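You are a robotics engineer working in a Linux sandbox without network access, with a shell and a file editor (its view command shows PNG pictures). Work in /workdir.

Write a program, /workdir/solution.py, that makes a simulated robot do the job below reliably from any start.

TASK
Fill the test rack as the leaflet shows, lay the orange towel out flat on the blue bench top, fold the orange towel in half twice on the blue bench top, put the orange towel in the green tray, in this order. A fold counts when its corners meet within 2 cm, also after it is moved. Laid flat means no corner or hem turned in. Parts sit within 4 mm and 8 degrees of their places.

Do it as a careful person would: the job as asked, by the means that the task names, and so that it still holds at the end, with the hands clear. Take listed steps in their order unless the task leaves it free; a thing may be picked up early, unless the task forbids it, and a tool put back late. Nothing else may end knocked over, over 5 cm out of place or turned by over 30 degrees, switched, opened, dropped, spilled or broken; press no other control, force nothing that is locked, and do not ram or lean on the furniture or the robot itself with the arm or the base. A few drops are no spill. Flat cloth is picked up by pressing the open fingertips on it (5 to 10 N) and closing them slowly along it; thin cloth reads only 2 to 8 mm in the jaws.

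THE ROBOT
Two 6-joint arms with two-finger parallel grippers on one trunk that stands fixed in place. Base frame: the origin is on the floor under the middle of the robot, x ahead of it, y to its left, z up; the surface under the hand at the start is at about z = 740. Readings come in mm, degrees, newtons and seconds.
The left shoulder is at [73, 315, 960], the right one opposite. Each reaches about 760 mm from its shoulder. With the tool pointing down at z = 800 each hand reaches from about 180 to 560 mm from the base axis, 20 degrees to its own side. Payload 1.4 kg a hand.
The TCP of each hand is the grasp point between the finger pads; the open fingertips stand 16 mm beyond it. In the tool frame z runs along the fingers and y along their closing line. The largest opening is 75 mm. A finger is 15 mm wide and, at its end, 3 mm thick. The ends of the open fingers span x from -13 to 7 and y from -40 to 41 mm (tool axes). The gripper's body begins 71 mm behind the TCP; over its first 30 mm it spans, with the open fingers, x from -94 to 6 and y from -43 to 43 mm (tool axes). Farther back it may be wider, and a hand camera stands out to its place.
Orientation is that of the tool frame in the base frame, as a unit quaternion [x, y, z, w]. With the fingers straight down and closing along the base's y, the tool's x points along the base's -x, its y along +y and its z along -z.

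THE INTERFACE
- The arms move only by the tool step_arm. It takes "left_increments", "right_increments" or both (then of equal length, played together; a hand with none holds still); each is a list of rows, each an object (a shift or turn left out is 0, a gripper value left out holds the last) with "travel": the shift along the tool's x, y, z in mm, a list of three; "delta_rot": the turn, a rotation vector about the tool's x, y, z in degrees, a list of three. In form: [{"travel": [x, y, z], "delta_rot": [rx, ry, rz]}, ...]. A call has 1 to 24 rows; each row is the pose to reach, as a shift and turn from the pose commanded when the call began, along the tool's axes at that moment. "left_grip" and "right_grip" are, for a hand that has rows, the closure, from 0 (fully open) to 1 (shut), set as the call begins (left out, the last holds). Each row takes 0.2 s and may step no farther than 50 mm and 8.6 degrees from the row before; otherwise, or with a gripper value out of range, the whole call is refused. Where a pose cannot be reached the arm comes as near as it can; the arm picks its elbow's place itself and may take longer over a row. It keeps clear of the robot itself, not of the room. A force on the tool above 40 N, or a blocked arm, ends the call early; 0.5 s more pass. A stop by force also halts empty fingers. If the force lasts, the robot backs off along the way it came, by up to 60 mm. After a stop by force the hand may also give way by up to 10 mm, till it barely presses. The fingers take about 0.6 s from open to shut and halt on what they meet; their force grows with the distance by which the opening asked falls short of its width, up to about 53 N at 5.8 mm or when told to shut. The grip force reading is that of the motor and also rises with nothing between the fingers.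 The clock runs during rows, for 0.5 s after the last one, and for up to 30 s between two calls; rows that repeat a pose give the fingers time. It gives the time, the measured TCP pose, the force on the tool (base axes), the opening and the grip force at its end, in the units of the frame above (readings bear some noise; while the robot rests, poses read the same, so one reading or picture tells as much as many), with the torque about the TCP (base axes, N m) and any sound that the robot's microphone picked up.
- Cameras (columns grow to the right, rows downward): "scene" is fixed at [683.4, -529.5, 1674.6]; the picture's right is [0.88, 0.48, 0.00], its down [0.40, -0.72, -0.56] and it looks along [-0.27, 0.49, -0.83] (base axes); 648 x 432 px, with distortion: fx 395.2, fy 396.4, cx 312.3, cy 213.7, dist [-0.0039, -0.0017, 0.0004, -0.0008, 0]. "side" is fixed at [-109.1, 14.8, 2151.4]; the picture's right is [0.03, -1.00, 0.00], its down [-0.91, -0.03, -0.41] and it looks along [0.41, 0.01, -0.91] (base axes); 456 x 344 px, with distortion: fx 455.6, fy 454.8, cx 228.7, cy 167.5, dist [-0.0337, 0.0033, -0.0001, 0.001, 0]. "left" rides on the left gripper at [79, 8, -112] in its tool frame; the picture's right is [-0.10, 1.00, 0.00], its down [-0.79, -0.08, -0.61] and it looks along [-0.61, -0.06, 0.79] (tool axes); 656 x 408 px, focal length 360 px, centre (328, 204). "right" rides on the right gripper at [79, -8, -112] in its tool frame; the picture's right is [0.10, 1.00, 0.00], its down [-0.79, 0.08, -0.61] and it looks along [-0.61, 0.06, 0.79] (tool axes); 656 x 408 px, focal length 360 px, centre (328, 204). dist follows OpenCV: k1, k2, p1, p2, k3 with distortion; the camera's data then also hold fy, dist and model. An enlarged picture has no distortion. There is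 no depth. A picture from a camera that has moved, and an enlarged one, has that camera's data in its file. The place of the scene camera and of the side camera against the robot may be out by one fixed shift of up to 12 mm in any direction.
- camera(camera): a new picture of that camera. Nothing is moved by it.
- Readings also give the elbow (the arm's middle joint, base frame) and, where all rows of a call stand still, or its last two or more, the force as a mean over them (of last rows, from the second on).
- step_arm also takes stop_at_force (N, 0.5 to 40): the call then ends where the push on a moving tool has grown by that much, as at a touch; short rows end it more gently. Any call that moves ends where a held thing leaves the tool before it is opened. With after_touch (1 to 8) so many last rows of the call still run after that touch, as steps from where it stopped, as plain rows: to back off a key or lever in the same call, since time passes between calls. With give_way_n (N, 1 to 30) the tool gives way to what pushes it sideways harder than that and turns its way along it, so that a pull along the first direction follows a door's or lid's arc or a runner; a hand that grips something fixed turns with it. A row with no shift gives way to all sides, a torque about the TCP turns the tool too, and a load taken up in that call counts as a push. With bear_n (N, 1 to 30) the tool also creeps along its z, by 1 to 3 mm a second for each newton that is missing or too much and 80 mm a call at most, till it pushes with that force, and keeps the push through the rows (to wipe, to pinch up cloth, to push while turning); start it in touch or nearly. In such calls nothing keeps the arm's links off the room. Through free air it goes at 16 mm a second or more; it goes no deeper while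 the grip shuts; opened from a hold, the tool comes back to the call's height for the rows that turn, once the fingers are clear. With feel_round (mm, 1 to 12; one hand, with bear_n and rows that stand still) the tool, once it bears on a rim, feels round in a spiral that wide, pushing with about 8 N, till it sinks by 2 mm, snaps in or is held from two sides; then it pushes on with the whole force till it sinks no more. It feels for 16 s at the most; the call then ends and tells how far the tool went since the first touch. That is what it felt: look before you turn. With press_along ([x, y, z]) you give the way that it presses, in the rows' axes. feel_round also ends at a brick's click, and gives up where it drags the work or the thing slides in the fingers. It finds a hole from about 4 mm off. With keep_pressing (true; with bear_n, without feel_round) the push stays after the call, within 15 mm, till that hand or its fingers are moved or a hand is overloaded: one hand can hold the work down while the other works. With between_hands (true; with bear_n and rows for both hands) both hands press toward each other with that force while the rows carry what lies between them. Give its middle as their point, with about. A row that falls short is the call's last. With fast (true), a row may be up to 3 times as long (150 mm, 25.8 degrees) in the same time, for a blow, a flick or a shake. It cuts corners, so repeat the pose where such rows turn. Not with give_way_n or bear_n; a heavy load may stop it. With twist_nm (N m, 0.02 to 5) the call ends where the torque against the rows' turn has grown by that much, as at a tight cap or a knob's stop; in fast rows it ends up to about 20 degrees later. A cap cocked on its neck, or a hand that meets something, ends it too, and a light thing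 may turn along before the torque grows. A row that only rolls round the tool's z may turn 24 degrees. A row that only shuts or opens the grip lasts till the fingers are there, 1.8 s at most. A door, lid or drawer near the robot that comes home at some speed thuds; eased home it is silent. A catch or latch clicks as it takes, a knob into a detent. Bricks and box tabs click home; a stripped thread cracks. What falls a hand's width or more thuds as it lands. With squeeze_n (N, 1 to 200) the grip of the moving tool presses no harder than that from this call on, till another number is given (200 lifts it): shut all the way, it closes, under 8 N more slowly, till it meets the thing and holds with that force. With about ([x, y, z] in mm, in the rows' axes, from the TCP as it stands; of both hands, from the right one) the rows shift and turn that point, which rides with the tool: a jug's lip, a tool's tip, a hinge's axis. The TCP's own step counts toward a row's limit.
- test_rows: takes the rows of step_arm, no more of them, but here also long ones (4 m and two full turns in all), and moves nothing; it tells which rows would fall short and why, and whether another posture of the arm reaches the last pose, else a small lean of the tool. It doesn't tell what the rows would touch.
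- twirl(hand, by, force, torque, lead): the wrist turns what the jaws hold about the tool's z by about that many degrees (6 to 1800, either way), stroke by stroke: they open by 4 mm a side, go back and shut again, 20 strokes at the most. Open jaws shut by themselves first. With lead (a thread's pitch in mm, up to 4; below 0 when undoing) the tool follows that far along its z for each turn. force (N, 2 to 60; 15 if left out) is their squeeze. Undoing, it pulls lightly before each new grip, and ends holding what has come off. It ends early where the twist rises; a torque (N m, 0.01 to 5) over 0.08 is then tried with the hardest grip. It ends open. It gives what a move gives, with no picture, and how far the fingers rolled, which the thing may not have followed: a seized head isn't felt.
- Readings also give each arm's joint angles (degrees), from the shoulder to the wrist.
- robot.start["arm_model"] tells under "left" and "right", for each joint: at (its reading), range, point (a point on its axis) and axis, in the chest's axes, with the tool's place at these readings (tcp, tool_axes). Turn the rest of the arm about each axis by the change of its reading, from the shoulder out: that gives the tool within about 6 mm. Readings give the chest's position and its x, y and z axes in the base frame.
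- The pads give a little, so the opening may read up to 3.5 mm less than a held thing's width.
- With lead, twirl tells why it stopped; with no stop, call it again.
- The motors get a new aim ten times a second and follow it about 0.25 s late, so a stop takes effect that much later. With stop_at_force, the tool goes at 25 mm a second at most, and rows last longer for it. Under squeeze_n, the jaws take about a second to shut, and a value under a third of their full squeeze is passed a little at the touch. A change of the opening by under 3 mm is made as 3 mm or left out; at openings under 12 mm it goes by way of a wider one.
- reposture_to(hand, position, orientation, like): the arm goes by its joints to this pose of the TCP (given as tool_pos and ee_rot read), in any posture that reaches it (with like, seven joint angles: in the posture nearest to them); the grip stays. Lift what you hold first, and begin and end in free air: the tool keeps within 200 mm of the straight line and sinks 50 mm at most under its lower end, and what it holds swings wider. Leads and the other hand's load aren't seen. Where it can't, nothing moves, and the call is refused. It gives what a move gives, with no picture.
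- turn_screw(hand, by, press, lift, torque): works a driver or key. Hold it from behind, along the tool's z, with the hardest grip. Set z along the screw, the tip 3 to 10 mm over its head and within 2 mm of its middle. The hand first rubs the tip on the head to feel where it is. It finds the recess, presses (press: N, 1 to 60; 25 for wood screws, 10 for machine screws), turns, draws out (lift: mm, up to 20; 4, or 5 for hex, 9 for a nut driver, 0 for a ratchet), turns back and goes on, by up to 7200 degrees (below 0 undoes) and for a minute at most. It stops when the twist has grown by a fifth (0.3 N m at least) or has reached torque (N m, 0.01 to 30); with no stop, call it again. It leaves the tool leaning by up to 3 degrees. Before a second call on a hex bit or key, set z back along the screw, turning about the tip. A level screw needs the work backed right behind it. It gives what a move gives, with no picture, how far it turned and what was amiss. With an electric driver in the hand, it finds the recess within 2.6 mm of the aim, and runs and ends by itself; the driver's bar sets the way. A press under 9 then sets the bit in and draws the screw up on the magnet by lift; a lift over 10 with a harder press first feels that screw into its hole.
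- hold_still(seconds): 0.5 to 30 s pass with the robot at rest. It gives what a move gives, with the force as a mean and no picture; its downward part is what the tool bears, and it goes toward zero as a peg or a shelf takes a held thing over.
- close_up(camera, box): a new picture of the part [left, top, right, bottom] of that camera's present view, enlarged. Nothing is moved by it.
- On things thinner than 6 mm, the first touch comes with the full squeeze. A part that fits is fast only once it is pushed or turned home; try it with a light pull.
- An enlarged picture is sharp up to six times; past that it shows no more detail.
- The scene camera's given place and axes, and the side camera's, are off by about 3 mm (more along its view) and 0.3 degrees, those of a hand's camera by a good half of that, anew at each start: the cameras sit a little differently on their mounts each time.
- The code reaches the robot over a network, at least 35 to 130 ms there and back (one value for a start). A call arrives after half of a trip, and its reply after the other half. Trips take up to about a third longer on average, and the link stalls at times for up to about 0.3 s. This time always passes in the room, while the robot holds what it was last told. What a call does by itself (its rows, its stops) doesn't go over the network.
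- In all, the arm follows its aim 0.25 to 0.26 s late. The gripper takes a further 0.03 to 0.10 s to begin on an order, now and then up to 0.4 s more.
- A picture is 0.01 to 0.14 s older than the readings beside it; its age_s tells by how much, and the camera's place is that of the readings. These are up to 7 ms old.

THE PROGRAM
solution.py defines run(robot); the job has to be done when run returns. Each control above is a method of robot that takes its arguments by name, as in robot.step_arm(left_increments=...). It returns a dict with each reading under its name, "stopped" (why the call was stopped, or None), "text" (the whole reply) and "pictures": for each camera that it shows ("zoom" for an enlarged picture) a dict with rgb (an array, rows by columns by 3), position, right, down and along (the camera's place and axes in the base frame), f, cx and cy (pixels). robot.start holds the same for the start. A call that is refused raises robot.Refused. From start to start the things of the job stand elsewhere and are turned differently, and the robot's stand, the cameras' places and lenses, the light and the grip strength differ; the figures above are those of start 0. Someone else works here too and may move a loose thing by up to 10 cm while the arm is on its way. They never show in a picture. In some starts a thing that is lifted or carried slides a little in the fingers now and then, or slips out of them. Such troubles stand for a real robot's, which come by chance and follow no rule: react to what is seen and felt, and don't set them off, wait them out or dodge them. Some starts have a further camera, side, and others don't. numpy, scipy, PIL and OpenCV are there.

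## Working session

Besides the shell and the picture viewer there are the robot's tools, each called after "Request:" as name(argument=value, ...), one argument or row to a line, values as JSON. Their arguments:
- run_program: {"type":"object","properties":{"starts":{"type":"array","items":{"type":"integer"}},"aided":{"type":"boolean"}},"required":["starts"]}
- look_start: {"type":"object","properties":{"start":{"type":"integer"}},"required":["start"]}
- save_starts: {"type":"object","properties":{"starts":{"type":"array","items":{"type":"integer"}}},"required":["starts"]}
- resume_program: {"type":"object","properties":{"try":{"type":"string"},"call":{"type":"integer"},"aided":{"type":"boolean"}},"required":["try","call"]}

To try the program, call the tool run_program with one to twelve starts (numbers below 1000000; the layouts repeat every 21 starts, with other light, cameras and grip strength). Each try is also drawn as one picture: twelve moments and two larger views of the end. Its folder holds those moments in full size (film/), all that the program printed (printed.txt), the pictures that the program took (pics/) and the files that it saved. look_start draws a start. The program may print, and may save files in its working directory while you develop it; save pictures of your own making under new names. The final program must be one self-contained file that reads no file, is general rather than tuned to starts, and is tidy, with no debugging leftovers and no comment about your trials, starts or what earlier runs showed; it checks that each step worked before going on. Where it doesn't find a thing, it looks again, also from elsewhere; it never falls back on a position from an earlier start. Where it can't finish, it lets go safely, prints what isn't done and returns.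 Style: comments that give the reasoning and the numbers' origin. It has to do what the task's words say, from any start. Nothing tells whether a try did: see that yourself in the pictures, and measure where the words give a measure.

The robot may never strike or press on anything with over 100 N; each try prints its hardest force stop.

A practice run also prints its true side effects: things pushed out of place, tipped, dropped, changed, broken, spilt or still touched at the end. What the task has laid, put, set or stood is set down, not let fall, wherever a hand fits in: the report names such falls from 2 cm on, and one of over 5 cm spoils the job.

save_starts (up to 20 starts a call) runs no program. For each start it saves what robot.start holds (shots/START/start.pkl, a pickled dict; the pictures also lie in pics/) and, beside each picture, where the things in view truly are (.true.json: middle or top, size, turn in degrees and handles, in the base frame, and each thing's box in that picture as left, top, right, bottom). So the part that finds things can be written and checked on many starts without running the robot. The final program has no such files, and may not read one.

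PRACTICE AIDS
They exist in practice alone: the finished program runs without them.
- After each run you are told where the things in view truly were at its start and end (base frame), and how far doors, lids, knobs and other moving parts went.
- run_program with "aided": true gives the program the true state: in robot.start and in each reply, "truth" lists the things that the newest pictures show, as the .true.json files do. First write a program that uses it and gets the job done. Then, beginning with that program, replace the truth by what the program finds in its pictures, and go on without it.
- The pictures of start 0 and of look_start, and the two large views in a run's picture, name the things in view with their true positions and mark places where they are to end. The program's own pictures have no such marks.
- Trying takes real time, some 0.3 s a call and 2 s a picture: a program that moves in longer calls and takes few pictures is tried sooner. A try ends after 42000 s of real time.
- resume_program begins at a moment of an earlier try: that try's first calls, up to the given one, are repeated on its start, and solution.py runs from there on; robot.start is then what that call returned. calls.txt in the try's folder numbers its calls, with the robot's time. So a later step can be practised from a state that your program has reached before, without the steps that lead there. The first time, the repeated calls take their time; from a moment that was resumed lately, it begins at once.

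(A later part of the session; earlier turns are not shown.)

Request:
run_program(
  starts=[150,151,152,153,154,155,156,157,158,159,160,161],
  aided=true,
)

```text
start 150: the program ran to its end; ended at 896 s after 441 calls; force stops 0; side effects: kit acidity on the floor; kit vial on the floor; kit ammonia on the floor; kit vial on the floor; kit nitrite on the floor; kit vial on the floor; picture: runs/045_start150/film.png
truly, at the start (base frame, mm): acidity test bottle middle [320.0, 118.0, 776.0], turned 98.0 degrees; sample vial middle [312.0, 366.0, 770.0], turned -126.0 degrees; ammonia test bottle middle [368.0, 273.0, 776.0], turned -117.0 degrees; sample vial middle [250.0, 183.0, 770.0], turned 18.0 degrees; nitrite test bottle middle [246.0, 306.0, 776.0], turned 120.0 degrees; sample vial middle [360.0, 526.0, 770.0], turned 39.0 degrees; sample cup middle [266.0, 545.0, 765.0], turned -128.0 degrees; orange towel middle [521.0, 330.0, 762.0], its own corners [[524.0, 367.0, 743.0], [600.0, 263.0, 743.0], [531.0, 225.0, 767.0], [423.0, 412.0, 743.0]], 28% lying open; blue bench top top [565.0, 40.0, 740.0], turned -90.0 degrees; green tray top [480.0, -300.0, 744.0], turned -90.0 degrees; test rack middle [295.0, -280.0, 754.0], turned -90.0 degrees; towel tray middle [480.0, -300.0, 755.0], turned -90.0 degrees
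truly, at the end (base frame, mm): sample cup middle [266.0, 545.0, 765.0], turned -128.0 degrees; orange towel middle [471.0, 101.0, 749.0], its own corners [[338.0, 202.0, 743.0], [454.0, -78.0, 746.0], [336.0, 11.0, 743.0], [545.0, 320.0, 753.0]], 54% lying open; blue bench top top [565.0, 40.0, 740.0], turned -90.0 degrees; green tray top [480.0, -300.0, 744.0], turned -90.0 degrees; test rack middle [295.0, -280.0, 754.0], turned -90.0 degrees; towel tray middle [480.0, -300.0, 755.0], turned -90.0 degrees
Trying again: the towel lay beyond the left hand's reach.
Trying again: no corner of the towel lay free.
Trying again: the hem that lies open ends at neither hand.
Trying again: the towel does not come to lie flat.

start 151: the program ran to its end; ended at 945 s after 475 calls; force stops 0; side effects: kit acidity on the floor; kit vial on the floor; kit ammonia on the floor; kit vial on the floor; kit vial on the floor; kit cup on the floor; picture: runs/045_start151/film.png
truly, at the start (base frame, mm): acidity test bottle middle [462.0, 262.0, 776.0], turned -80.0 degrees; sample vial middle [420.0, 462.0, 770.0], turned 144.0 degrees; ammonia test bottle middle [367.0, 101.0, 776.0], turned 87.0 degrees; sample vial middle [423.0, 201.0, 770.0], turned -64.0 degrees; nitrite test bottle middle [472.0, 547.0, 776.0], turned 40.0 degrees; sample vial middle [391.0, 532.0, 770.0], turned -61.0 degrees; sample cup middle [347.0, 365.0, 765.0], turned -15.0 degrees; orange towel middle [604.0, 316.0, 761.0], its own corners [[612.0, 355.0, 743.0], [672.0, 245.0, 744.0], [606.0, 212.0, 775.0], [521.0, 414.0, 743.0]], 29% lying open; blue bench top top [665.0, 40.0, 740.0], turned -90.0 degrees; green tray top [580.0, -300.0, 744.0], turned -90.0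 degrees; test rack middle [395.0, -280.0, 754.0], turned -90.0 degrees
truly, at the end (base frame, mm): acidity test bottle middle [239.0, 695.0, 13.0], turned 62.0 degrees; ammonia test bottle middle [246.0, 629.0, 13.0], turned -152.0 degrees; nitrite test bottle middle [472.0, 547.0, 776.0], turned 40.0 degrees; sample cup middle [370.0, 695.0, 16.0], turned -11.0 degrees; orange towel middle [552.0, 100.0, 749.0], its own corners [[547.0, 207.0, 743.0], [512.0, -110.0, 743.0], [537.0, -77.0, 751.0], [505.0, 298.0, 746.0]], 51% lying open; blue bench top top [665.0, 40.0, 740.0], turned -90.0 degrees; green tray top [580.0, -300.0, 744.0], turned -90.0 degrees; test rack middle [395.0, -280.0, 754.0], turned -90.0 degrees
Trying again: the hem that lies open ends at neither hand.
Trying again: the left hand does not catch both layers.
Trying again: the left hand does not catch both layers.
Trying again: the towel lay beyond the left hand's reach.
Trying again: the hem that lies open ends at neither hand.
Trying again: the towel does not come to lie flat.

start 152: the program ran to its end; ended at 875 s after 436 calls; force stops 0; side effects: kit acidity on the floor; kit ammonia on the floor; kit vial on the floor; kit nitrite on the floor; kit vial on the floor; kit cup on the floor; picture: runs/045_start152/film.png
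truly, at the start (base frame, mm): acidity test bottle middle [274.0, 206.0, 776.0], turned 4.0 degrees; sample vial middle [358.0, 500.0, 770.0], turned -143.0 degrees; ammonia test bottle middle [393.0, 420.0, 776.0], turned 23.0 degrees; sample vial middle [388.0, 197.0, 770.0], turned -143.0 degrees; nitrite test bottle middle [326.0, 398.0, 776.0], turned -82.0 degrees; sample vial middle [452.0, 145.0, 770.0], turned 159.0 degrees; sample cup middle [391.0, 123.0, 765.0], turned -116.0 degrees; orange towel middle [486.0, 238.0, 761.0], its own corners [[498.0, 267.0, 743.0], [546.0, 149.0, 743.0], [466.0, 154.0, 799.0], [413.0, 343.0, 743.0]], 31% lying open; blue bench top top [615.0, -10.0, 740.0], turned -90.0 degrees; green tray top [530.0, -350.0, 744.0], turned -90.0 degrees; test rack middle [345.0, -330.0, 754.0], turned -90.0 degrees
truly, at the end (base frame, mm): sample vial middle [358.0, 500.0, 770.0], turned -143.0 degrees; orange towel middle [530.0, -361.0, 756.0], its own corners [[463.0, -269.0, 760.0], [458.0, -261.0, 753.0], [466.0, -267.0, 747.0], [467.0, -286.0, 769.0]], 27% lying open; blue bench top top [615.0, -10.0, 740.0], turned -90.0 degrees; green tray top [529.0, -351.0, 744.0], turned -90.0 degrees; test rack middle [345.0, -330.0, 754.0], turned -90.0 degrees; towel tray middle [529.0, -351.0, 755.0], turned -90.0 degrees
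Trying again: putting the towel in the tray has not worked.

start 153: the program ran to its end; ended at 895 s after 437 calls; force stops 0; side effects: kit acidity on the floor; kit vial on the floor; kit ammonia on the floor; kit vial on the floor; kit nitrite on the floor; kit vial on the floor; picture: runs/045_start153/film.png
truly, at the start (base frame, mm): acidity test bottle middle [410.0, 327.0, 776.0], turned 109.0 degrees; sample vial middle [481.0, 228.0, 770.0], turned -80.0 degrees; ammonia test bottle middle [402.0, 397.0, 776.0], turned -60.0 degrees; sample vial middle [552.0, 453.0, 770.0], turned 163.0 degrees; nitrite test bottle middle [338.0, 399.0, 776.0], turned -30.0 degrees; sample vial middle [343.0, 250.0, 770.0], turned -100.0 degrees; sample cup middle [478.0, 155.0, 765.0], turned -84.0 degrees; orange towel middle [581.0, 256.0, 763.0], its own corners [[581.0, 293.0, 743.0], [652.0, 190.0, 744.0], [586.0, 150.0, 776.0], [484.0, 340.0, 743.0]], 28% lying open; blue bench top top [665.0, -10.0, 740.0], turned -90.0 degrees; green tray top [580.0, -350.0, 744.0], turned -90.0 degrees; test rack middle [395.0, -330.0, 754.0], turned -90.0 degrees
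truly, at the end (base frame, mm): sample vial middle [51.0, 374.0, 10.0], turned -109.0 degrees; sample vial middle [102.0, 647.0, 10.0], turned 2.0 degrees; sample cup middle [56.0, 411.0, 17.0], turned -81.0 degrees; orange towel middle [530.0, 78.0, 752.0], its own corners [[611.0, -140.0, 770.0], [432.0, 152.0, 743.0], [524.0, 165.0, 770.0], [376.0, -40.0, 743.0]], 54% lying open; blue bench top top [665.0, -10.0, 740.0], turned -90.0 degrees; green tray top [580.0, -351.0, 744.0], turned -90.0 degrees; test rack middle [395.0, -330.0, 754.0], turned -90.0 degrees
Trying again: the hem that lies open ends at neither hand.
Trying again: the towel lay beyond the left hand's reach.
Trying again: the hem that lies open ends at neither hand.
Trying again: the towel does not come to lie flat.

start 154: the program ran to its end; ended at 774 s after 366 calls; force stops 0; side effects: kit acidity on the floor; kit vial on the floor; kit ammonia on the floor; kit nitrite on the floor; kit vial on the floor; kit cup on the floor; picture: runs/045_start154/film.png
truly, at the start (base frame, mm): acidity test bottle middle [392.0, 423.0, 776.0], turned -3.0 degrees; sample vial middle [344.0, 184.0, 770.0], turned -156.0 degrees; ammonia test bottle middle [473.0, 205.0, 776.0], turned -54.0 degrees; sample vial middle [558.0, 615.0, 770.0], turned -9.0 degrees; nitrite test bottle middle [386.0, 126.0, 776.0], turned -167.0 degrees; sample vial middle [523.0, 502.0, 770.0], turned 45.0 degrees; sample cup middle [355.0, 370.0, 765.0], turned 155.0 degrees; orange towel middle [573.0, 321.0, 762.0], its own corners [[575.0, 358.0, 743.0], [651.0, 258.0, 743.0], [594.0, 215.0, 750.0], [477.0, 400.0, 743.0]], 30% lying open; blue bench top top [665.0, 40.0, 740.0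], turned -90.0 degrees; green tray top [580.0, -300.0, 744.0], turned -90.0 degrees; test rack middle [395.0, -280.0, 754.0], turned -90.0 degrees
truly, at the end (base frame, mm): acidity test bottle middle [383.0, 271.0, 13.0], turned -171.0 degrees; sample vial middle [558.0, 615.0, 770.0], turned -9.0 degrees; nitrite test bottle middle [259.0, 536.0, 13.0], turned 18.0 degrees; sample vial middle [209.0, 374.0, 10.0], turned -139.0 degrees; orange towel middle [567.0, 113.0, 749.0], its own corners [[597.0, -128.0, 765.0], [432.0, 200.0, 747.0], [598.0, 360.0, 750.0], [446.0, 30.0, 743.0]], 53% lying open; blue bench top top [665.0, 40.0, 740.0], turned -90.0 degrees; green tray top [580.0, -300.0, 744.0], turned -90.0 degrees; test rack middle [395.0, -280.0, 754.0], turned -90.0 degrees
Trying again: the hem that lies open ends at neither hand.
Trying again: the right hand has caught more than a corner.
Trying again: the hem that lies open ends at neither hand.
Trying again: the towel does not come to lie flat.

start 155: the program ran to its end; ended at 885 s after 438 calls; force stops 0; side effects: kit acidity on the floor; kit vial on the floor; kit ammonia on the floor; kit vial on the floor; kit nitrite on the floor; kit vial on the floor; picture: runs/045_start155/film.png
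truly, at the start (base frame, mm): acidity test bottle middle [499.0, 165.0, 776.0], turned -43.0 degrees; sample vial middle [479.0, 270.0, 770.0], turned -167.0 degrees; ammonia test bottle middle [425.0, 250.0, 776.0], turned 99.0 degrees; sample vial middle [388.0, 361.0, 770.0], turned -110.0 degrees; nitrite test bottle middle [464.0, 405.0, 776.0], turned -126.0 degrees; sample vial middle [349.0, 227.0, 770.0], turned -14.0 degrees; sample cup middle [438.0, 125.0, 765.0], turned 31.0 degrees; orange towel middle [647.0, 346.0, 761.0], its own corners [[647.0, 380.0, 743.0], [723.0, 279.0, 743.0], [654.0, 245.0, 773.0], [550.0, 420.0, 743.0]], 28% lying open; blue bench top top [665.0, 40.0, 740.0], turned -90.0 degrees; green tray top [580.0, -300.0, 744.0], turned -90.0 degrees; test rack middle [395.0, -280.0, 754.0], turned -90.0 degrees
truly, at the end (base frame, mm): acidity test bottle middle [135.0, 688.0, 13.0], turned 100.0 degrees; orange towel middle [458.0, 79.0, 744.0], its own corners [[589.0, -123.0, 743.0], [535.0, 248.0, 745.0], [320.0, 275.0, 745.0], [315.0, -112.0, 743.0]], 98% lying open; blue bench top top [665.0, 40.0, 740.0], turned -90.0 degrees; green tray top [580.0, -300.0, 744.0], turned -90.0 degrees; test rack middle [395.0, -280.0, 754.0], turned -90.0 degrees
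Trying again: the towel lay beyond the left hand's reach.
Trying again: the hem that lies open ends at neither hand.
Trying again: the towel does not come to lie flat.

start 156: the program ran to its end; ended at 1015 s after 507 calls; force stops 2, the hardest at 40 N; side effects: kit acidity on the floor; kit vial on the floor; kit ammonia on the floor; kit vial on the floor; kit nitrite on the floor; kit vial on the floor; picture: runs/045_start156/film.png
truly, at the start (base frame, mm): acidity test bottle middle [422.0, 537.0, 776.0], turned -66.0 degrees; sample vial middle [350.0, 457.0, 770.0], turned -60.0 degrees; ammonia test bottle middle [505.0, 534.0, 776.0], turned -121.0 degrees; sample vial middle [348.0, 148.0, 770.0], turned 41.0 degrees; nitrite test bottle middle [523.0, 188.0, 776.0], turned -74.0 degrees; sample vial middle [451.0, 277.0, 770.0], turned -173.0 degrees; sample cup middle [385.0, 285.0, 765.0], turned 109.0 degrees; orange towel middle [598.0, 319.0, 761.0], its own corners [[591.0, 348.0, 742.0], [681.0, 266.0, 744.0], [616.0, 220.0, 774.0], [487.0, 381.0, 743.0]], 28% lying open; blue bench top top [665.0, 40.0, 740.0], turned -90.0 degrees; green tray top [580.0, -300.0, 744.0], turned -90.0 degrees; test rack middle [395.0, -280.0, 754.0], turned -90.0 degrees
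truly, at the end (base frame, mm): acidity test bottle middle [-2031.0, 310.0, 13.0], turned 8.0 degrees; orange towel middle [532.0, 90.0, 752.0], its own corners [[598.0, -82.0, 743.0], [495.0, 247.0, 743.0], [497.0, 291.0, 743.0], [539.0, -85.0, 757.0]], 36% lying open; blue bench top top [665.0, 40.0, 740.0], turned -90.0 degrees; green tray top [592.0, -470.0, 744.0], turned -92.0 degrees; test rack middle [395.0, -280.0, 754.0], turned -90.0 degrees
Trying again: a move ended early: stopped in row 3 (right hand): the force on the tool passed its limit at 40 N (the readings are from after the stop); the commanded pose is now the measured one.
Trying again: a move ended early: stopped in row 3 (right hand): the force on the tool passed its limit at 40 N (the readings are from after the stop); the commanded pose is now the measured one.
Trying again: putting the towel in the tray has not worked.
Trying again: the right hand does not hold the towel.
Trying again: the hem that lies open ends at neither hand.
Trying again: the towel does not come to lie flat.

start 157: the program ran to its end; ended at 880 s after 429 calls; force stops 1, the hardest at 40 N; side effects: kit acidity on the floor; kit vial on the floor; kit ammonia on the floor; kit nitrite on the floor; kit vial on the floor; kit cup on the floor; picture: runs/045_start157/film.png
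truly, at the start (base frame, mm): acidity test bottle middle [225.0, 126.0, 776.0], turned -117.0 degrees; sample vial middle [259.0, 460.0, 770.0], turned 159.0 degrees; ammonia test bottle middle [340.0, 409.0, 776.0], turned -32.0 degrees; sample vial middle [253.0, 317.0, 770.0], turned 8.0 degrees; nitrite test bottle middle [441.0, 515.0, 776.0], turned 59.0 degrees; sample vial middle [461.0, 207.0, 770.0], turned 161.0 degrees; sample cup middle [351.0, 296.0, 765.0], turned 107.0 degrees; orange towel middle [511.0, 342.0, 761.0], its own corners [[515.0, 373.0, 743.0], [585.0, 259.0, 743.0], [536.0, 231.0, 759.0], [427.0, 428.0, 743.0]], 29% lying open; blue bench top top [565.0, 40.0, 740.0], turned -90.0 degrees; green tray top [480.0, -300.0, 744.0], turned -90.0 degrees; test rack middle [295.0, -280.0, 754.0], turned -90.0 degrees; towel tray middle [480.0, -300.0, 755.0], turned -90.0 degrees
truly, at the end (base frame, mm): sample vial middle [253.0, 317.0, 770.0], turned 8.0 degrees; sample vial middle [-122.0, 524.0, 10.0], turned -45.0 degrees; orange towel middle [472.0, 66.0, 751.0], its own corners [[389.0, -53.0, 743.0], [547.0, 290.0, 762.0], [324.0, 186.0, 743.0], [447.0, -148.0, 743.0]], 55% lying open; blue bench top top [565.0, 40.0, 740.0], turned -90.0 degrees; green tray top [480.0, -300.0, 744.0], turned -90.0 degrees; test rack middle [295.0, -280.0, 754.0], turned -90.0 degrees; towel tray middle [480.0, -300.0, 755.0], turned -90.0 degrees
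Trying again: the left hand does not catch both layers.
Trying again: the towel lay beyond the left hand's reach.
Trying again: the right hand has caught both flaps.
Trying again: the towel does not come to lie flat.

start 158: the program ran to its end; ended at 919 s after 460 calls; force stops 0; side effects: kit acidity on the floor; kit vial on the floor; kit ammonia on the floor; kit vial on the floor; kit vial on the floor; kit cup on the floor; picture: runs/045_start158/film.png
truly, at the start (base frame, mm): acidity test bottle middle [374.0, 316.0, 776.0], turned 13.0 degrees; sample vial middle [373.0, 114.0, 770.0], turned 168.0 degrees; ammonia test bottle middle [458.0, 459.0, 776.0], turned -105.0 degrees; sample vial middle [318.0, 105.0, 770.0], turned -90.0 degrees; nitrite test bottle middle [405.0, 507.0, 776.0], turned -1.0 degrees; sample vial middle [412.0, 453.0, 770.0], turned -168.0 degrees; sample cup middle [451.0, 156.0, 765.0], turned -17.0 degrees; orange towel middle [582.0, 343.0, 762.0], its own corners [[586.0, 371.0, 743.0], [564.0, 222.0, 743.0], [576.0, 238.0, 752.0], [510.0, 436.0, 743.0]], 29% lying open; blue bench top top [615.0, -10.0, 740.0], turned -90.0 degrees; green tray top [530.0, -350.0, 744.0], turned -90.0 degrees; test rack middle [345.0, -330.0, 754.0], turned -90.0 degrees
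truly, at the end (base frame, mm): nitrite test bottle middle [405.0, 507.0, 776.0], turned -1.0 degrees; orange towel middle [515.0, 71.0, 748.0], its own corners [[400.0, -6.0, 748.0], [552.0, 296.0, 743.0], [395.0, 112.0, 743.0], [603.0, -150.0, 767.0]], 54% lying open; blue bench top top [615.0, -10.0, 740.0], turned -90.0 degrees; green tray top [530.0, -359.0, 744.0], turned -90.0 degrees; test rack middle [345.0, -330.0, 754.0], turned -90.0 degrees; towel tray middle [530.0, -359.0, 755.0], turned -90.0 degrees
Trying again: the hem that lies open ends at neither hand.
Trying again: the left hand does not catch both layers.
Trying again: the towel lay beyond the left hand's reach.
Trying again: the towel has not unfolded as it hung.
Trying again: the hem that lies open ends at neither hand.
Trying again: the towel does not come to lie flat.

start 159: the program ran to its end; ended at 804 s after 403 calls; force stops 0; side effects: kit acidity on the floor; kit vial on the floor; kit ammonia on the floor; kit vial on the floor; kit nitrite on the floor; kit vial on the floor; picture: runs/045_start159/film.png
truly, at the start (base frame, mm): acidity test bottle middle [566.0, 479.0, 776.0], turned 95.0 degrees; sample vial middle [382.0, 255.0, 770.0], turned 153.0 degrees; ammonia test bottle middle [399.0, 174.0, 776.0], turned 38.0 degrees; sample vial middle [401.0, 448.0, 770.0], turned -33.0 degrees; nitrite test bottle middle [462.0, 390.0, 776.0], turned 133.0 degrees; sample vial middle [422.0, 112.0, 770.0], turned 82.0 degrees; sample cup middle [368.0, 332.0, 765.0], turned 14.0 degrees; orange towel middle [604.0, 329.0, 763.0], its own corners [[602.0, 363.0, 743.0], [685.0, 265.0, 743.0], [619.0, 227.0, 776.0], [503.0, 399.0, 743.0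]], 27% lying open; blue bench top top [665.0, 40.0, 740.0], turned -90.0 degrees; green tray top [580.0, -300.0, 744.0], turned -90.0 degrees; test rack middle [395.0, -280.0, 754.0], turned -90.0 degrees
truly, at the end (base frame, mm): sample vial middle [94.0, 822.0, 10.0], turned -54.0 degrees; sample cup middle [63.0, 1628.0, 17.0], turned -167.0 degrees; orange towel middle [426.0, 89.0, 752.0], its own corners [[525.0, -50.0, 743.0], [353.0, 233.0, 743.0], [320.0, 263.0, 749.0], [334.0, -100.0, 743.0]], 52% lying open; blue bench top top [665.0, 40.0, 740.0], turned -90.0 degrees; green tray top [580.0, -300.0, 744.0], turned -90.0 degrees; test rack middle [395.0, -280.0, 754.0], turned -90.0 degrees
Trying again: the first fold has not worked.
Trying again: the towel does not come to lie flat.

start 160: the program ran to its end; ended at 1040 s after 494 calls; force stops 0; side effects: kit acidity on the floor; kit vial on the floor; kit cup on the floor; picture: runs/045_start160/film.png
truly, at the start (base frame, mm): acidity test bottle middle [400.0, 319.0, 776.0], turned -92.0 degrees; sample vial middle [218.0, 647.0, 770.0], turned 97.0 degrees; ammonia test bottle middle [263.0, 638.0, 776.0], turned 92.0 degrees; sample vial middle [317.0, 596.0, 770.0], turned 66.0 degrees; nitrite test bottle middle [266.0, 244.0, 776.0], turned 164.0 degrees; sample vial middle [194.0, 238.0, 770.0], turned 86.0 degrees; sample cup middle [279.0, 416.0, 765.0], turned -15.0 degrees; orange towel middle [446.0, 458.0, 762.0], its own corners [[443.0, 495.0, 743.0], [523.0, 397.0, 744.0], [455.0, 357.0, 777.0], [343.0, 534.0, 743.0]], 27% lying open; blue bench top top [515.0, 190.0, 740.0], turned -90.0 degrees; green tray top [430.0, -150.0, 744.0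], turned -90.0 degrees; test rack middle [245.0, -130.0, 754.0], turned -90.0 degrees; towel tray middle [430.0, -150.0, 755.0], turned -90.0 degrees
truly, at the end (base frame, mm): acidity test bottle middle [-213.0, 493.0, 13.0], turned -44.0 degrees; ammonia test bottle middle [186.0, 736.0, 776.0], turned -158.0 degrees; sample vial middle [183.0, 803.0, 750.0], turned 104.0 degrees; nitrite test bottle middle [327.0, 581.0, 753.0], turned 99.0 degrees; sample vial middle [194.0, 238.0, 770.0], turned 86.0 degrees; orange towel middle [363.0, 300.0, 752.0], its own corners [[289.0, 389.0, 754.0], [291.0, 396.0, 749.0], [301.0, 395.0, 743.0], [300.0, 374.0, 765.0]], 27% lying open; blue bench top top [515.0, 190.0, 740.0], turned -90.0 degrees; green tray top [430.0, -151.0, 744.0], turned -90.0 degrees; test strip pack middle [230.0, -845.0, 756.0], turned -89.0 degrees; barley pellet pack middle [315.0, -845.0, 759.0], turned -89.0 degrees; liner patch pack middle [400.0, -845.0, 753.0], turned -91.0 degrees
Trying again: putting the towel in the tray has not worked.
Trying again: the hem that lies open ends at neither hand.
Trying again: the right hand has caught more than a corner.

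start 161: the program ran to its end; ended at 773 s after 389 calls; force stops 0; side effects: kit acidity on the floor; kit ammonia on the floor; kit vial on the floor; kit nitrite on the floor; kit vial on the floor; kit cup on the floor; picture: runs/045_start161/film.png
truly, at the start (base frame, mm): acidity test bottle middle [353.0, 457.0, 776.0], turned 111.0 degrees; sample vial middle [449.0, 605.0, 770.0], turned -144.0 degrees; ammonia test bottle middle [464.0, 219.0, 776.0], turned 105.0 degrees; sample vial middle [423.0, 321.0, 770.0], turned 82.0 degrees; nitrite test bottle middle [329.0, 140.0, 776.0], turned -63.0 degrees; sample vial middle [387.0, 553.0, 770.0], turned -111.0 degrees; sample cup middle [334.0, 255.0, 765.0], turned 17.0 degrees; orange towel middle [586.0, 375.0, 762.0], its own corners [[586.0, 407.0, 743.0], [651.0, 301.0, 744.0], [578.0, 271.0, 775.0], [493.0, 462.0, 743.0]], 27% lying open; blue bench top top [615.0, 90.0, 740.0], turned -90.0 degrees; green tray top [530.0, -250.0, 744.0], turned -90.0 degrees; test rack middle [345.0, -230.0, 754.0], turned -90.0 degrees; towel tray middle [530.0, -250.0, 755.0], turned -90.0 degrees
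truly, at the end (base frame, mm): 
Trying again: the hem that lies open ends at neither hand.
Trying again: the hem that lies open ends at neither hand.
Trying again: the left hand has caught more than a corner.
Trying again: the hem that lies open ends at neither hand.
Trying again: the towel has not unfolded as it hung.
Trying again: the hem that lies open ends at neither hand.
Trying again: the towel has not unfolded as it hung.
Trying again: the towel does not come to lie flat.
```

```bash
cd /workdir; cat tools/k1.py; cd tools; python k1.py 045 | cut -c1-200
```

```text
# k1.py RUN: corners B1 T1 T2 B2 through the stages, in the towel's frame, relative to their mean
import sys,re,glob,ast,numpy as np
for d in sorted(glob.glob(f'/workdir/runs/{sys.argv[1]}_start*')):
    order=None; yaw=0; print('==',d[-3:])
    lines=open(d+'/say.txt').read().splitlines()
    for i,l in enumerate(lines):
        m=re.search(r'snap (\S+) (\[\[.*\]\]) \S+ w (\[.*\])',l)
        if not m: continue
        tag,c=m[1],np.array(ast.literal_eval(m[2]),float)
        if tag=='flat': order=None; flat=c
        if tag=='fold1':
            far=flat[:,0]>flat[:,0].mean(); left=flat[:,1]>flat[:,1].mean()
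            try: order=[int(np.where(a&b)[0][0]) for a,b in((far,left),(~far,left),(~far,~left),(far,~left))]
            except IndexError: order=None; continue
            q=c[order]; print('  strip T-B left',np.int32(q[1]-q[0])[:2],'right',np.int32(q[2]-q[3])[:2],'flat sides',np.int32(np.linalg.norm(flat[order]-np.roll(flat[order],-1,0),axis=1)))
        if order and tag in('fold2','scooped','shut','tray'):
            r=re.search(r'RECT \S+ \[.*?\] (-?\d+) (\[.*?\])',lines[i+1])
            if r: yaw=np.radians(float(r[1]))
            q=c[order]; z=q[:,2]-740; q=(q[:,:2]-np.median(q[:,:2],0))@np.array([[np.cos(yaw),-np.sin(yaw)],[np.sin(yaw),np.cos(yaw)]])
            D=np.linalg.norm(q[:,None]-q,axis=2)
            print(f'  {tag:8s} x',np.int32(q[:,0].round()),'y',np.int32(q[:,1].round()),'z',np.int32(z),'cyc',round(max(D[k,k-1] for k in range(4))),'max',round(D.max()),m[3] if tag=='shut' else r[2] if r else '')
== 150
  strip T-B left [-11   2] right [-8  6] flat sides [278 396 277 399]
  fold2    x [ 2 -8 -2  4] y [ 0  0  6 -8] z [ 3  9 13 24] cyc 16 max 16 [153. 207.]
  scooped  x [ 3 -8 -3  4] y [ 0  0  4 -8] z [ 3  9 13 24] cyc 15 max 15 
  shut     x [ 3 -8 -3  4] y [ 0  0  6 -8] z [ 3  9 13 24] cyc 16 max 16 [74.4, 6.6]
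  tray     x [ 2 -5 -2  2] y [ -1   1   6 -10] z [ 7 13 17 28] cyc 17 max 17 [156.7 226.6]
== 151
  strip T-B left [-11   9] right [-5  9] flat sides [278 398 277 398]
  fold2    x [12  3 -7 -3] y [ -2   5   2 -19] z [ 3  8 13 20] cyc 22 max 24 [155.4 207.1]
  scooped  x [13  3 -6 -3] y [ -2   5   2 -18] z [ 3  8 13 20] cyc 23 max 24 
  shut     x [13  3 -7 -3] y [ -2   4   2 -19] z [ 3  8 13 20] cyc 23 max 24 [75.0, 7.8]
  tray     x [12  3 -7 -4] y [  3   7  -3 -23] z [ 7 13 18 25] cyc 30 max 31 [161.7 221.7]
== 152
  strip T-B left [-11   5] right [-9  6] flat sides [277 399 278 399]
  fold2    x [ 5 -7 -3  3] y [ -2   3   2 -15] z [ 3  9 15 26] cyc 18 max 20 [147.3 213.2]
  scooped  x [ 6 -7 -2  2] y [ -1   3   1 -17] z [ 3  9 15 27] cyc 19 max 22 
  shut     x [ 6 -6 -2  2] y [ -1   3   1 -18] z [ 3  9 15 26] cyc 20 max 23 [74.7, 7.5]
  tray     x [ 2 -6 -2  2] y [  1   7  -1 -18] z [ 7 13 20 29] cyc 19 max 27 [157.2 231.1]
== 153
  strip T-B left [ 2 25] right [-28  22] flat sides [278 398 275 397]
  fold2    x [ 3  0 -2 28] y [-18   2   3   2] z [ 3  6 13 24] cyc 32 max 32 [160.2 210.8]
  scooped  x [ 2  0 -2 29] y [-18   2   3   2] z [ 3  6 12 24] cyc 33 max 33 
  shut     x [ 2  0 -3 28] y [-18   2   3   2] z [ 3  6 12 24] cyc 32 max 32 [75.1, 8.1]
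  tray     x [ 1 -2 -6 26] y [-22  -1   2   1] z [ 7  9 15 26] cyc 33 max 33 [171.3 219.3]
== 154
== 155
  strip T-B left [-11   5] right [-13   7] flat sides [277 398 278 399]
  fold2    x [  2 -10  -2   3] y [ -3   2   3 -14] z [ 3 10 18 23] cyc 17 max 20 [148.6 215.6]
  scooped  x [ 4 -8 -2  3] y [ -2   2   2 -16] z [ 3 10 17 23] cyc 19 max 21 
  shut     x [ 4 -8 -2  3] y [ -2   3   2 -16] z [ 3 10 18 23] cyc 19 max 22 [75.0, 7.6]
  tray     x [ 1 -9 -1  3] y [  1   5  -1 -18] z [ 7 15 22 27] cyc 19 max 26 [159.  220.4]
== 156
  strip T-B left [-57  -9] right [-12  -8] flat sides [261 382 278 398]
  fold2    x [51 -4 -4  5] y [ 13   2  -2 -25] z [ 3  3  9 15] cyc 59 max 59 [162.4 215.3]
  scooped  x [53 -1 -2  3] y [ 15   2  -3 -41] z [ 3  3  9 15] cyc 76 max 76 
  shut     x [53 -1 -2  3] y [ 14   2  -2 -41] z [ 3  3  9 15] cyc 74 max 74 [75.0, 8.7]
  tray     x [50 -5 -4 -5] y [ 13   8  -6 -44] z [ 3  3  9 15] cyc 79 max 79 [175.2 196.3]
== 157
  strip T-B left [-12   4] right [-11   7] flat sides [277 396 278 399]
  fold2    x [14  2 -8 -2] y [ 1 -1  5 -3] z [ 3  8 12 19] cyc 17 max 22 [153. 207.]
  scooped  x [14  2 -8 -2] y [ 0  0  4 -4] z [ 3  8 12 19] cyc 17 max 23 
  shut     x [16  2 -8 -2] y [ 0  0  4 -4] z [ 3  8 12 19] cyc 18 max 23 [74.7, 9.6]
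  tray     x [17  5 -6 -5] y [-1  0  5 -5] z [ 7 12 17 24] cyc 23 max 24 [156.6 212.5]
== 158
  strip T-B left [-13   5] right [-16   5] flat sides [278 398 277 397]
  fold2    x [10 -2 -2  2] y [-3  0 15  0] z [ 3  9 12 25] cyc 16 max 22 [147. 211.]
  scooped  x [10 -2 -2  2] y [-3  0 15  0] z [ 3  9 12 25] cyc 16 max 22 
  shut     x [10 -2 -2  2] y [-3  0 15  0] z [ 3  9 12 25] cyc 16 max 22 [74.8, 8.8]
  tray     x [12  0 -1  0] y [-1  1 14 -3] z [ 7 13 17 27] cyc 18 max 21 [158.7 225.2]
== 159
  strip T-B left [11 28] right [-25  26] flat sides [279 399 278 398]
== 160
  strip T-B left [-9  2] right [-13   6] flat sides [276 395 277 397]
  fold2    x [ 3 -5 -3  3] y [ -1   1   2 -17] z [ 3  9 15 21] cyc 20 max 20 [151.8 209.8]
  scooped  x [ 3 -5 -3  3] y [ -1   1   2 -17] z [ 3  9 15 21] cyc 20 max 20 
  shut     x [ 3 -5 -3  3] y [ -2   2   2 -18] z [ 3  9 15 21] cyc 20 max 21 [74.9, 6.8]
  tray     x [ 4 -2  0  0] y [  1   3  -1 -25] z [ 7 13 19 25] cyc 26 max 28 [155. 231.]
  strip T-B left [-10   2] right [-16   3] flat sides [273 381 266 396]
  fold2    x [ 6 -4 -7  4] y [  3   4  -3 -18] z [ 3  9 14 25] cyc 21 max 24 [149.4 215.4]
== 161
```

```bash
cd /workdir; for s in 150 151 152 155 157 158 160; do echo "== $s"; awk '/STEP the second/{p=1} /RECT fold2/{print; p=0} p' runs/045_start$s/say.txt | grep -v -E "snap fold2|STEP" | sed -E 's/ wall [0-9]+//; s/array//g' | cut -c1-170; done
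```

```text
== 150
[202 421s] corner [304.4 297.6] [299.5 294.5] true [[313, 293, 743], [304, -105, 743], [296, -99, 750], [302, 295, 749]]
[204 425s] corner [299.5 -94.5] [298.4 -98. ] true [[313, 293, 743], [304, -105, 743], [296, -99, 750], [302, 295, 749]]
[205 428s]   press [('left', 14.8, 20, ([ 4.8, -5.4,  8.4]))]
[206 432s]   closed [('left', 7.2, 47.0)]
[210 439s] lying [ 3.  -9.3] [297.4 285.3] true [[311, 278, 743], [323, 39, 879], [329, 29, 894], [300, 280, 749]]
[215 449s] snap hook [[311, 278, 743], [310, 182, 767], [301, 200, 795], [300, 280, 749]] 0.27 w [74.6, 55.4]
[217 455s] brushed stack [[3, 0, 3], [-7, 1, 9], [-1, 6, 13], [5, -7, 24]] cyc [ 8 15  7 11] max 16
[219 462s] brushed stack [[3, 0, 3], [-7, 1, 9], [-1, 6, 13], [5, -7, 24]] cyc [ 8 15  7 11] max 16
[226 474s] RECT fold2 [364. 189.] 0 [153. 207.] area 0.27 open 0.27 stack [[3, 0, 3], [-7, 1, 9], [-1, 6, 13], [5, -7, 24]] cyc [ 8 15  7 11] max 16
== 151
[251 497s] corner [375.5 302.5] [371.5 296.5] true [[374, 299, 748], [377, -96, 750], [382, -105, 743], [385, 290, 743]]
[253 500s] corner [377.  -96.5] [ 379.5 -106.5] true [[374, 299, 748], [377, -96, 750], [382, -105, 743], [385, 290, 743]]
[254 504s]   press [('left', 19.5, 25, ([ 3.7, -4.8,  8.6]))]
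[255 507s]   closed [('left', 4.1, 54.1)]
[256 509s] TROUBLE the left hand does not catch both layers
[272 538s] corner [369.5 277. ] [367.5 274.5] true [[370, 277, 747], [386, -115, 749], [385, -124, 743], [382, 269, 743]]
[274 542s] corner [ 385.  -121.7] [ 383.5 -124.5] true [[370, 277, 747], [386, -115, 749], [385, -124, 743], [382, 269, 743]]
[275 546s]   press [('left', 21.1, 26, ([ 1.8, -4.4,  9.6]))]
[276 549s]   closed [('left', 5.6, 46.4)]
[277 551s] TROUBLE the left hand does not catch both layers
[293 581s] corner [367.5 262.5] [367.5 260.5] true [[368, 263, 748], [381, -131, 747], [390, -138, 743], [380, 255, 743]]
[295 584s] corner [ 379.5 -127. ] [ 386.  -137.6] true [[368, 263, 748], [381, -131, 747], [390, -138, 743], [380, 255, 743]]
[296 588s]   press [('left', 22.0, 27, ([ 3.1, -6. , 11.6]))]
[297 591s]   closed [('left', 11.7, 37.6)]
[301 599s] lying [ 46.5 -23.9] [366.2 236.5] true [[368, 234, 747], [396, -6, 892], [400, -3, 886], [378, 229, 743]]
[306 608s] snap hook [[368, 235, 748], [358, 232, 753], [364, 211, 760], [378, 229, 743]] 0.28 w [74.6, 74.6]
[308 615s] brushed stack [[11, 2, 3], [0, 8, 8], [-8, 5, 13], [-3, -15, 20]] cyc [ 9 21 23 12] max 24
[310 622s] brushed stack [[10, 1, 3], [1, 8, 8], [-8, 6, 13], [-4, -15, 20]] cyc [10 21 21 11] max 24
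[316 629s] RECT fold2 [437.  150.3] -1 [155.4 207.1] area 0.282 open 0.28 stack [[10, 1, 3], [1, 8, 8], [-8, 6, 13], [-4, -15, 20]] cyc [10 21 21 11] max 24
== 152
[349 715s] corner [314.4 295.6] [313.5 294.5] true [[314, -99, 749], [316, 297, 749], [327, 292, 744], [323, -105, 743]]
[351 719s] corner [ 311.5 -100.5] [ 316.  -103.6] true [[314, -99, 749], [316, 297, 749], [327, 292, 744], [323, -105, 743]]
[352 722s]   press [('left', 14.7, 21, ([ 5.1, -5.8,  8.8]))]
[353 724s]   press [('left', 20.2, 21, ([ 3.2, -3.5,  9.6]))]
[354 727s]   closed [('left', 9.4, 41.4)]
[358 735s] lying [  0.1 -16. ] [311.4 278.5] true [[325, 34, 890], [314, 277, 749], [325, 272, 744], [333, 43, 861]]
[363 744s] snap hook [[318, 276, 755], [314, 277, 749], [325, 272, 743], [323, 259, 766]] 0.28 w [74.5, 56.2]
[365 750s] brushed stack [[5, 1, 3], [-6, 6, 9], [-2, 5, 15], [3, -12, 26]] cyc [ 4 12 13 17] max 20
[367 757s] brushed stack [[5, 1, 3], [-6, 6, 9], [-2, 5, 15], [3, -12, 26]] cyc [ 4 12 13 17] max 20
[376 772s] RECT fold2 [377.2 174.4] -2 [147.3 213.2] area 0.272 open 0.28 stack [[5, 1, 3], [-6, 6, 9], [-2, 5, 15], [3, -12, 26]] cyc [ 4 12 13 17] max 20
== 155
[210 435s] corner [368.  297.2] [363.  294.5] true [[375, 291, 743], [374, -107, 743], [361, -100, 744], [364, 296, 750]]
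[212 439s] corner [359.5 -99. ] [ 361.5 -100.5] true [[375, 291, 743], [374, -107, 743], [361, -100, 744], [364, 296, 750]]
[213 442s]   press [('left', 20.6, 23, ([-7.2,  5.2,  8.3]))]
[214 446s]   closed [('left', 7.4, 43.3)]
[218 453s] lying [ 14.8 -13.7] [360.7 280.9] true [[372, 269, 743], [399, 35, 866], [403, 23, 893], [360, 274, 750]]
[223 463s] snap hook [[372, 270, 743], [383, 174, 768], [366, 190, 800], [360, 275, 750]] 0.26 w [75.0, 56.1]
[225 469s] brushed stack [[3, 0, 3], [-7, 4, 10], [0, 6, 18], [4, -10, 23]] cyc [10 17  7 12] max 19
[227 476s] brushed stack [[3, 0, 3], [-7, 5, 10], [0, 5, 18], [3, -11, 23]] cyc [11 17  8 12] max 20
[234 488s] RECT fold2 [431.3 185.7] -7 [148.6 215.6] area 0.275 open 0.27 stack [[3, 0, 3], [-7, 5, 10], [0, 5, 18], [3, -11, 23]] cyc [11 17  8 12] max 20
== 157
[202 422s] corner [305.  300.5] [301.5 296.5] true [[314, 295, 743], [296, -103, 743], [285, -96, 747], [302, 299, 752]]
[204 426s] corner [285.5 -94.5] [283.5 -95. ] true [[314, 295, 743], [296, -103, 743], [285, -96, 747], [302, 299, 752]]
[205 429s]   press [('left', 14.4, 19, ([ 0.4, -1. ,  7.3]))]
[206 433s]   closed [('left', 4.1, 54.1)]
[207 435s] TROUBLE the left hand does not catch both layers
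[223 463s] corner [305. 289.] [299.5 282.5] true [[312, 284, 743], [298, -109, 743], [300, -108, 749], [300, 285, 753]]
[225 467s] corner [ 301.  -106.5] [ 297.  -108.5] true [[312, 284, 743], [298, -109, 743], [300, -108, 749], [300, 285, 753]]
[226 471s]   press [('left', 14.7, 20, ([ 3.1, -3.9,  8.4]))]
[227 472s]   press [('left', 19.6, 20, ([ 1. , -2.3, 10.3]))]
[228 476s]   closed [('left', 7.0, 48.3)]
[232 483s] lying [ -0.7 -14.5] [297.4 268. ] true [[311, 265, 743], [323, 25, 849], [333, 14, 874], [299, 263, 753]]
[237 493s] snap hook [[311, 266, 743], [294, 239, 761], [288, 269, 754], [298, 264, 748]] 0.27 w [74.7, 75.1]
[239 499s] brushed stack [[13, 1, 3], [1, -1, 8], [-9, 4, 12], [-4, -4, 19]] cyc [18  9 12 12] max 23
[241 506s] brushed stack [[12, 0, 3], [0, -1, 8], [-9, 4, 12], [-4, -3, 19]] cyc [17  9 11 12] max 22
[248 518s] RECT fold2 [364. 195.] 0 [153. 207.] area 0.272 open 0.26 stack [[12, 0, 3], [0, -1, 8], [-9, 4, 12], [-4, -3, 19]] cyc [17  9 11 12] max 22
== 158
[228 474s] corner [321.7 291. ] [321.5 292.5] true [[336, 289, 743], [335, -108, 743], [319, -103, 746], [323, 294, 753]]
[230 478s] corner [ 317.5 -100.5] [ 317.5 -100.5] true [[336, 289, 743], [335, -108, 743], [319, -103, 746], [323, 294, 753]]
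[231 482s]   press [('left', 16.4, 21, ([ 1. , -2.5,  8.1]))]
[232 485s]   closed [('left', 4.4, 50.8)]
[233 487s] TROUBLE the left hand does not catch both layers
[249 515s] corner [318.7 276. ] [318.4 271.6] true [[333, 269, 743], [332, -114, 743], [324, -116, 747], [320, 274, 753]]
[251 519s] corner [ 325.  -115.7] [ 324.  -115.3] true [[333, 269, 743], [332, -114, 743], [324, -116, 747], [320, 274, 753]]
[252 522s]   press [('left', 17.3, 22, ([-1.1,  0.8,  7.3]))]
[253 525s]   closed [('left', 8.2, 42.5)]
[257 533s] lying [  8.  -15.7] [316.7 255.8] true [[332, 247, 743], [339, 25, 860], [333, 12, 879], [320, 249, 753]]
[262 542s] snap hook [[332, 247, 743], [326, 164, 768], [313, 172, 782], [320, 250, 753]] 0.26 w [74.6, 75.0]
[264 548s] brushed stack [[9, -3, 3], [-4, 0, 9], [-4, 14, 13], [-1, -11, 24]] cyc [12 25 14 13] max 25
[266 555s] brushed stack [[8, -6, 3], [-4, -3, 9], [-4, 12, 12], [0, -3, 25]] cyc [ 8 15 15 13] max 22
[274 564s] RECT fold2 [387. 173.] 0 [147. 211.] area 0.274 open 0.28 stack [[8, -6, 3], [-4, -3, 9], [-4, 12, 12], [0, -3, 25]] cyc [ 8 15 15 13] max 22
== 160
[215 467s] corner [301.  422.5] [300.4 423.2] true [[309, 422, 743], [314, 24, 743], [301, 30, 747], [300, 424, 749]]
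[217 471s] corner [300.4  30.8] [298.  32.] true [[309, 422, 743], [314, 24, 743], [301, 30, 747], [300, 424, 749]]
[218 475s]   press [('left', 8.0, 13, ([-2.2, -1. ,  6.5]))]
[219 477s]   press [('left', 12.1, 13, ([-1.5,  0. ,  7. ]))]
[220 480s]   closed [('left', 8.8, 41.8)]
[224 488s] lying [ -4.9 -14.7] [295.5 408.5] true [[306, 406, 743], [353, 170, 863], [358, 154, 885], [297, 408, 749]]
[229 497s] snap hook [[307, 413, 743], [307, 397, 761], [300, 416, 755], [298, 415, 749]] 0.28 w [74.9, 55.4]
[231 503s] brushed stack [[4, 2, 3], [-5, 4, 9], [-3, 5, 15], [4, -13, 21]] cyc [16 20  2  9] max 20
[233 510s] brushed stack [[4, 2, 3], [-5, 4, 9], [-3, 5, 15], [4, -13, 21]] cyc [16 20  2  9] max 20
[239 516s] RECT fold2 [366.  316.7] 1 [151.8 209.8] area 0.269 open 0.28 stack [[4, 2, 3], [-5, 4, 9], [-3, 5, 15], [4, -13, 21]] cyc [16 20  2  9] max 20
[461 972s] corner [297.5 416.5] [299.5 420.5] true [[297, 28, 752], [299, 422, 750], [309, 420, 743], [313, 25, 743]]
[463 975s] corner [297.5  25.5] [297.5  27.5] true [[297, 28, 752], [299, 422, 750], [309, 420, 743], [313, 25, 743]]
[464 979s]   press [('left', 7.7, 13, ([-0.7, -0.1,  5.6]))]
[465 980s]   press [('left', 12.0, 13, ([ 0.7, -1.2,  7.9]))]
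[466 984s]   closed [('left', 7.8, 45.3)]
[470 992s] lying [-10.5 -23.5] [289. 397.] true [[334, 154, 892], [291, 395, 750], [301, 395, 743], [338, 169, 864]]
[475 1001s] snap hook [[289, 389, 754], [291, 396, 749], [301, 395, 743], [300, 374, 765]] 0.27 w [74.6, 55.6]
[477 1007s] brushed stack [[5, 6, 3], [-4, 7, 9], [-6, 0, 14], [4, -14, 25]] cyc [ 7 10 21 18] max 24
[479 1014s] brushed stack [[5, 6, 3], [-4, 7, 9], [-6, 0, 14], [4, -14, 25]] cyc [ 7 10 21 18] max 24
[485 1022s] RECT fold2 [360.3 296.6] 3 [149.4 215.4] area 0.274 open 0.27 stack [[5, 6, 3], [-4, 7, 9], [-6, 0, 14], [4, -14, 25]] cyc [ 7 10 21 18] max 24
```

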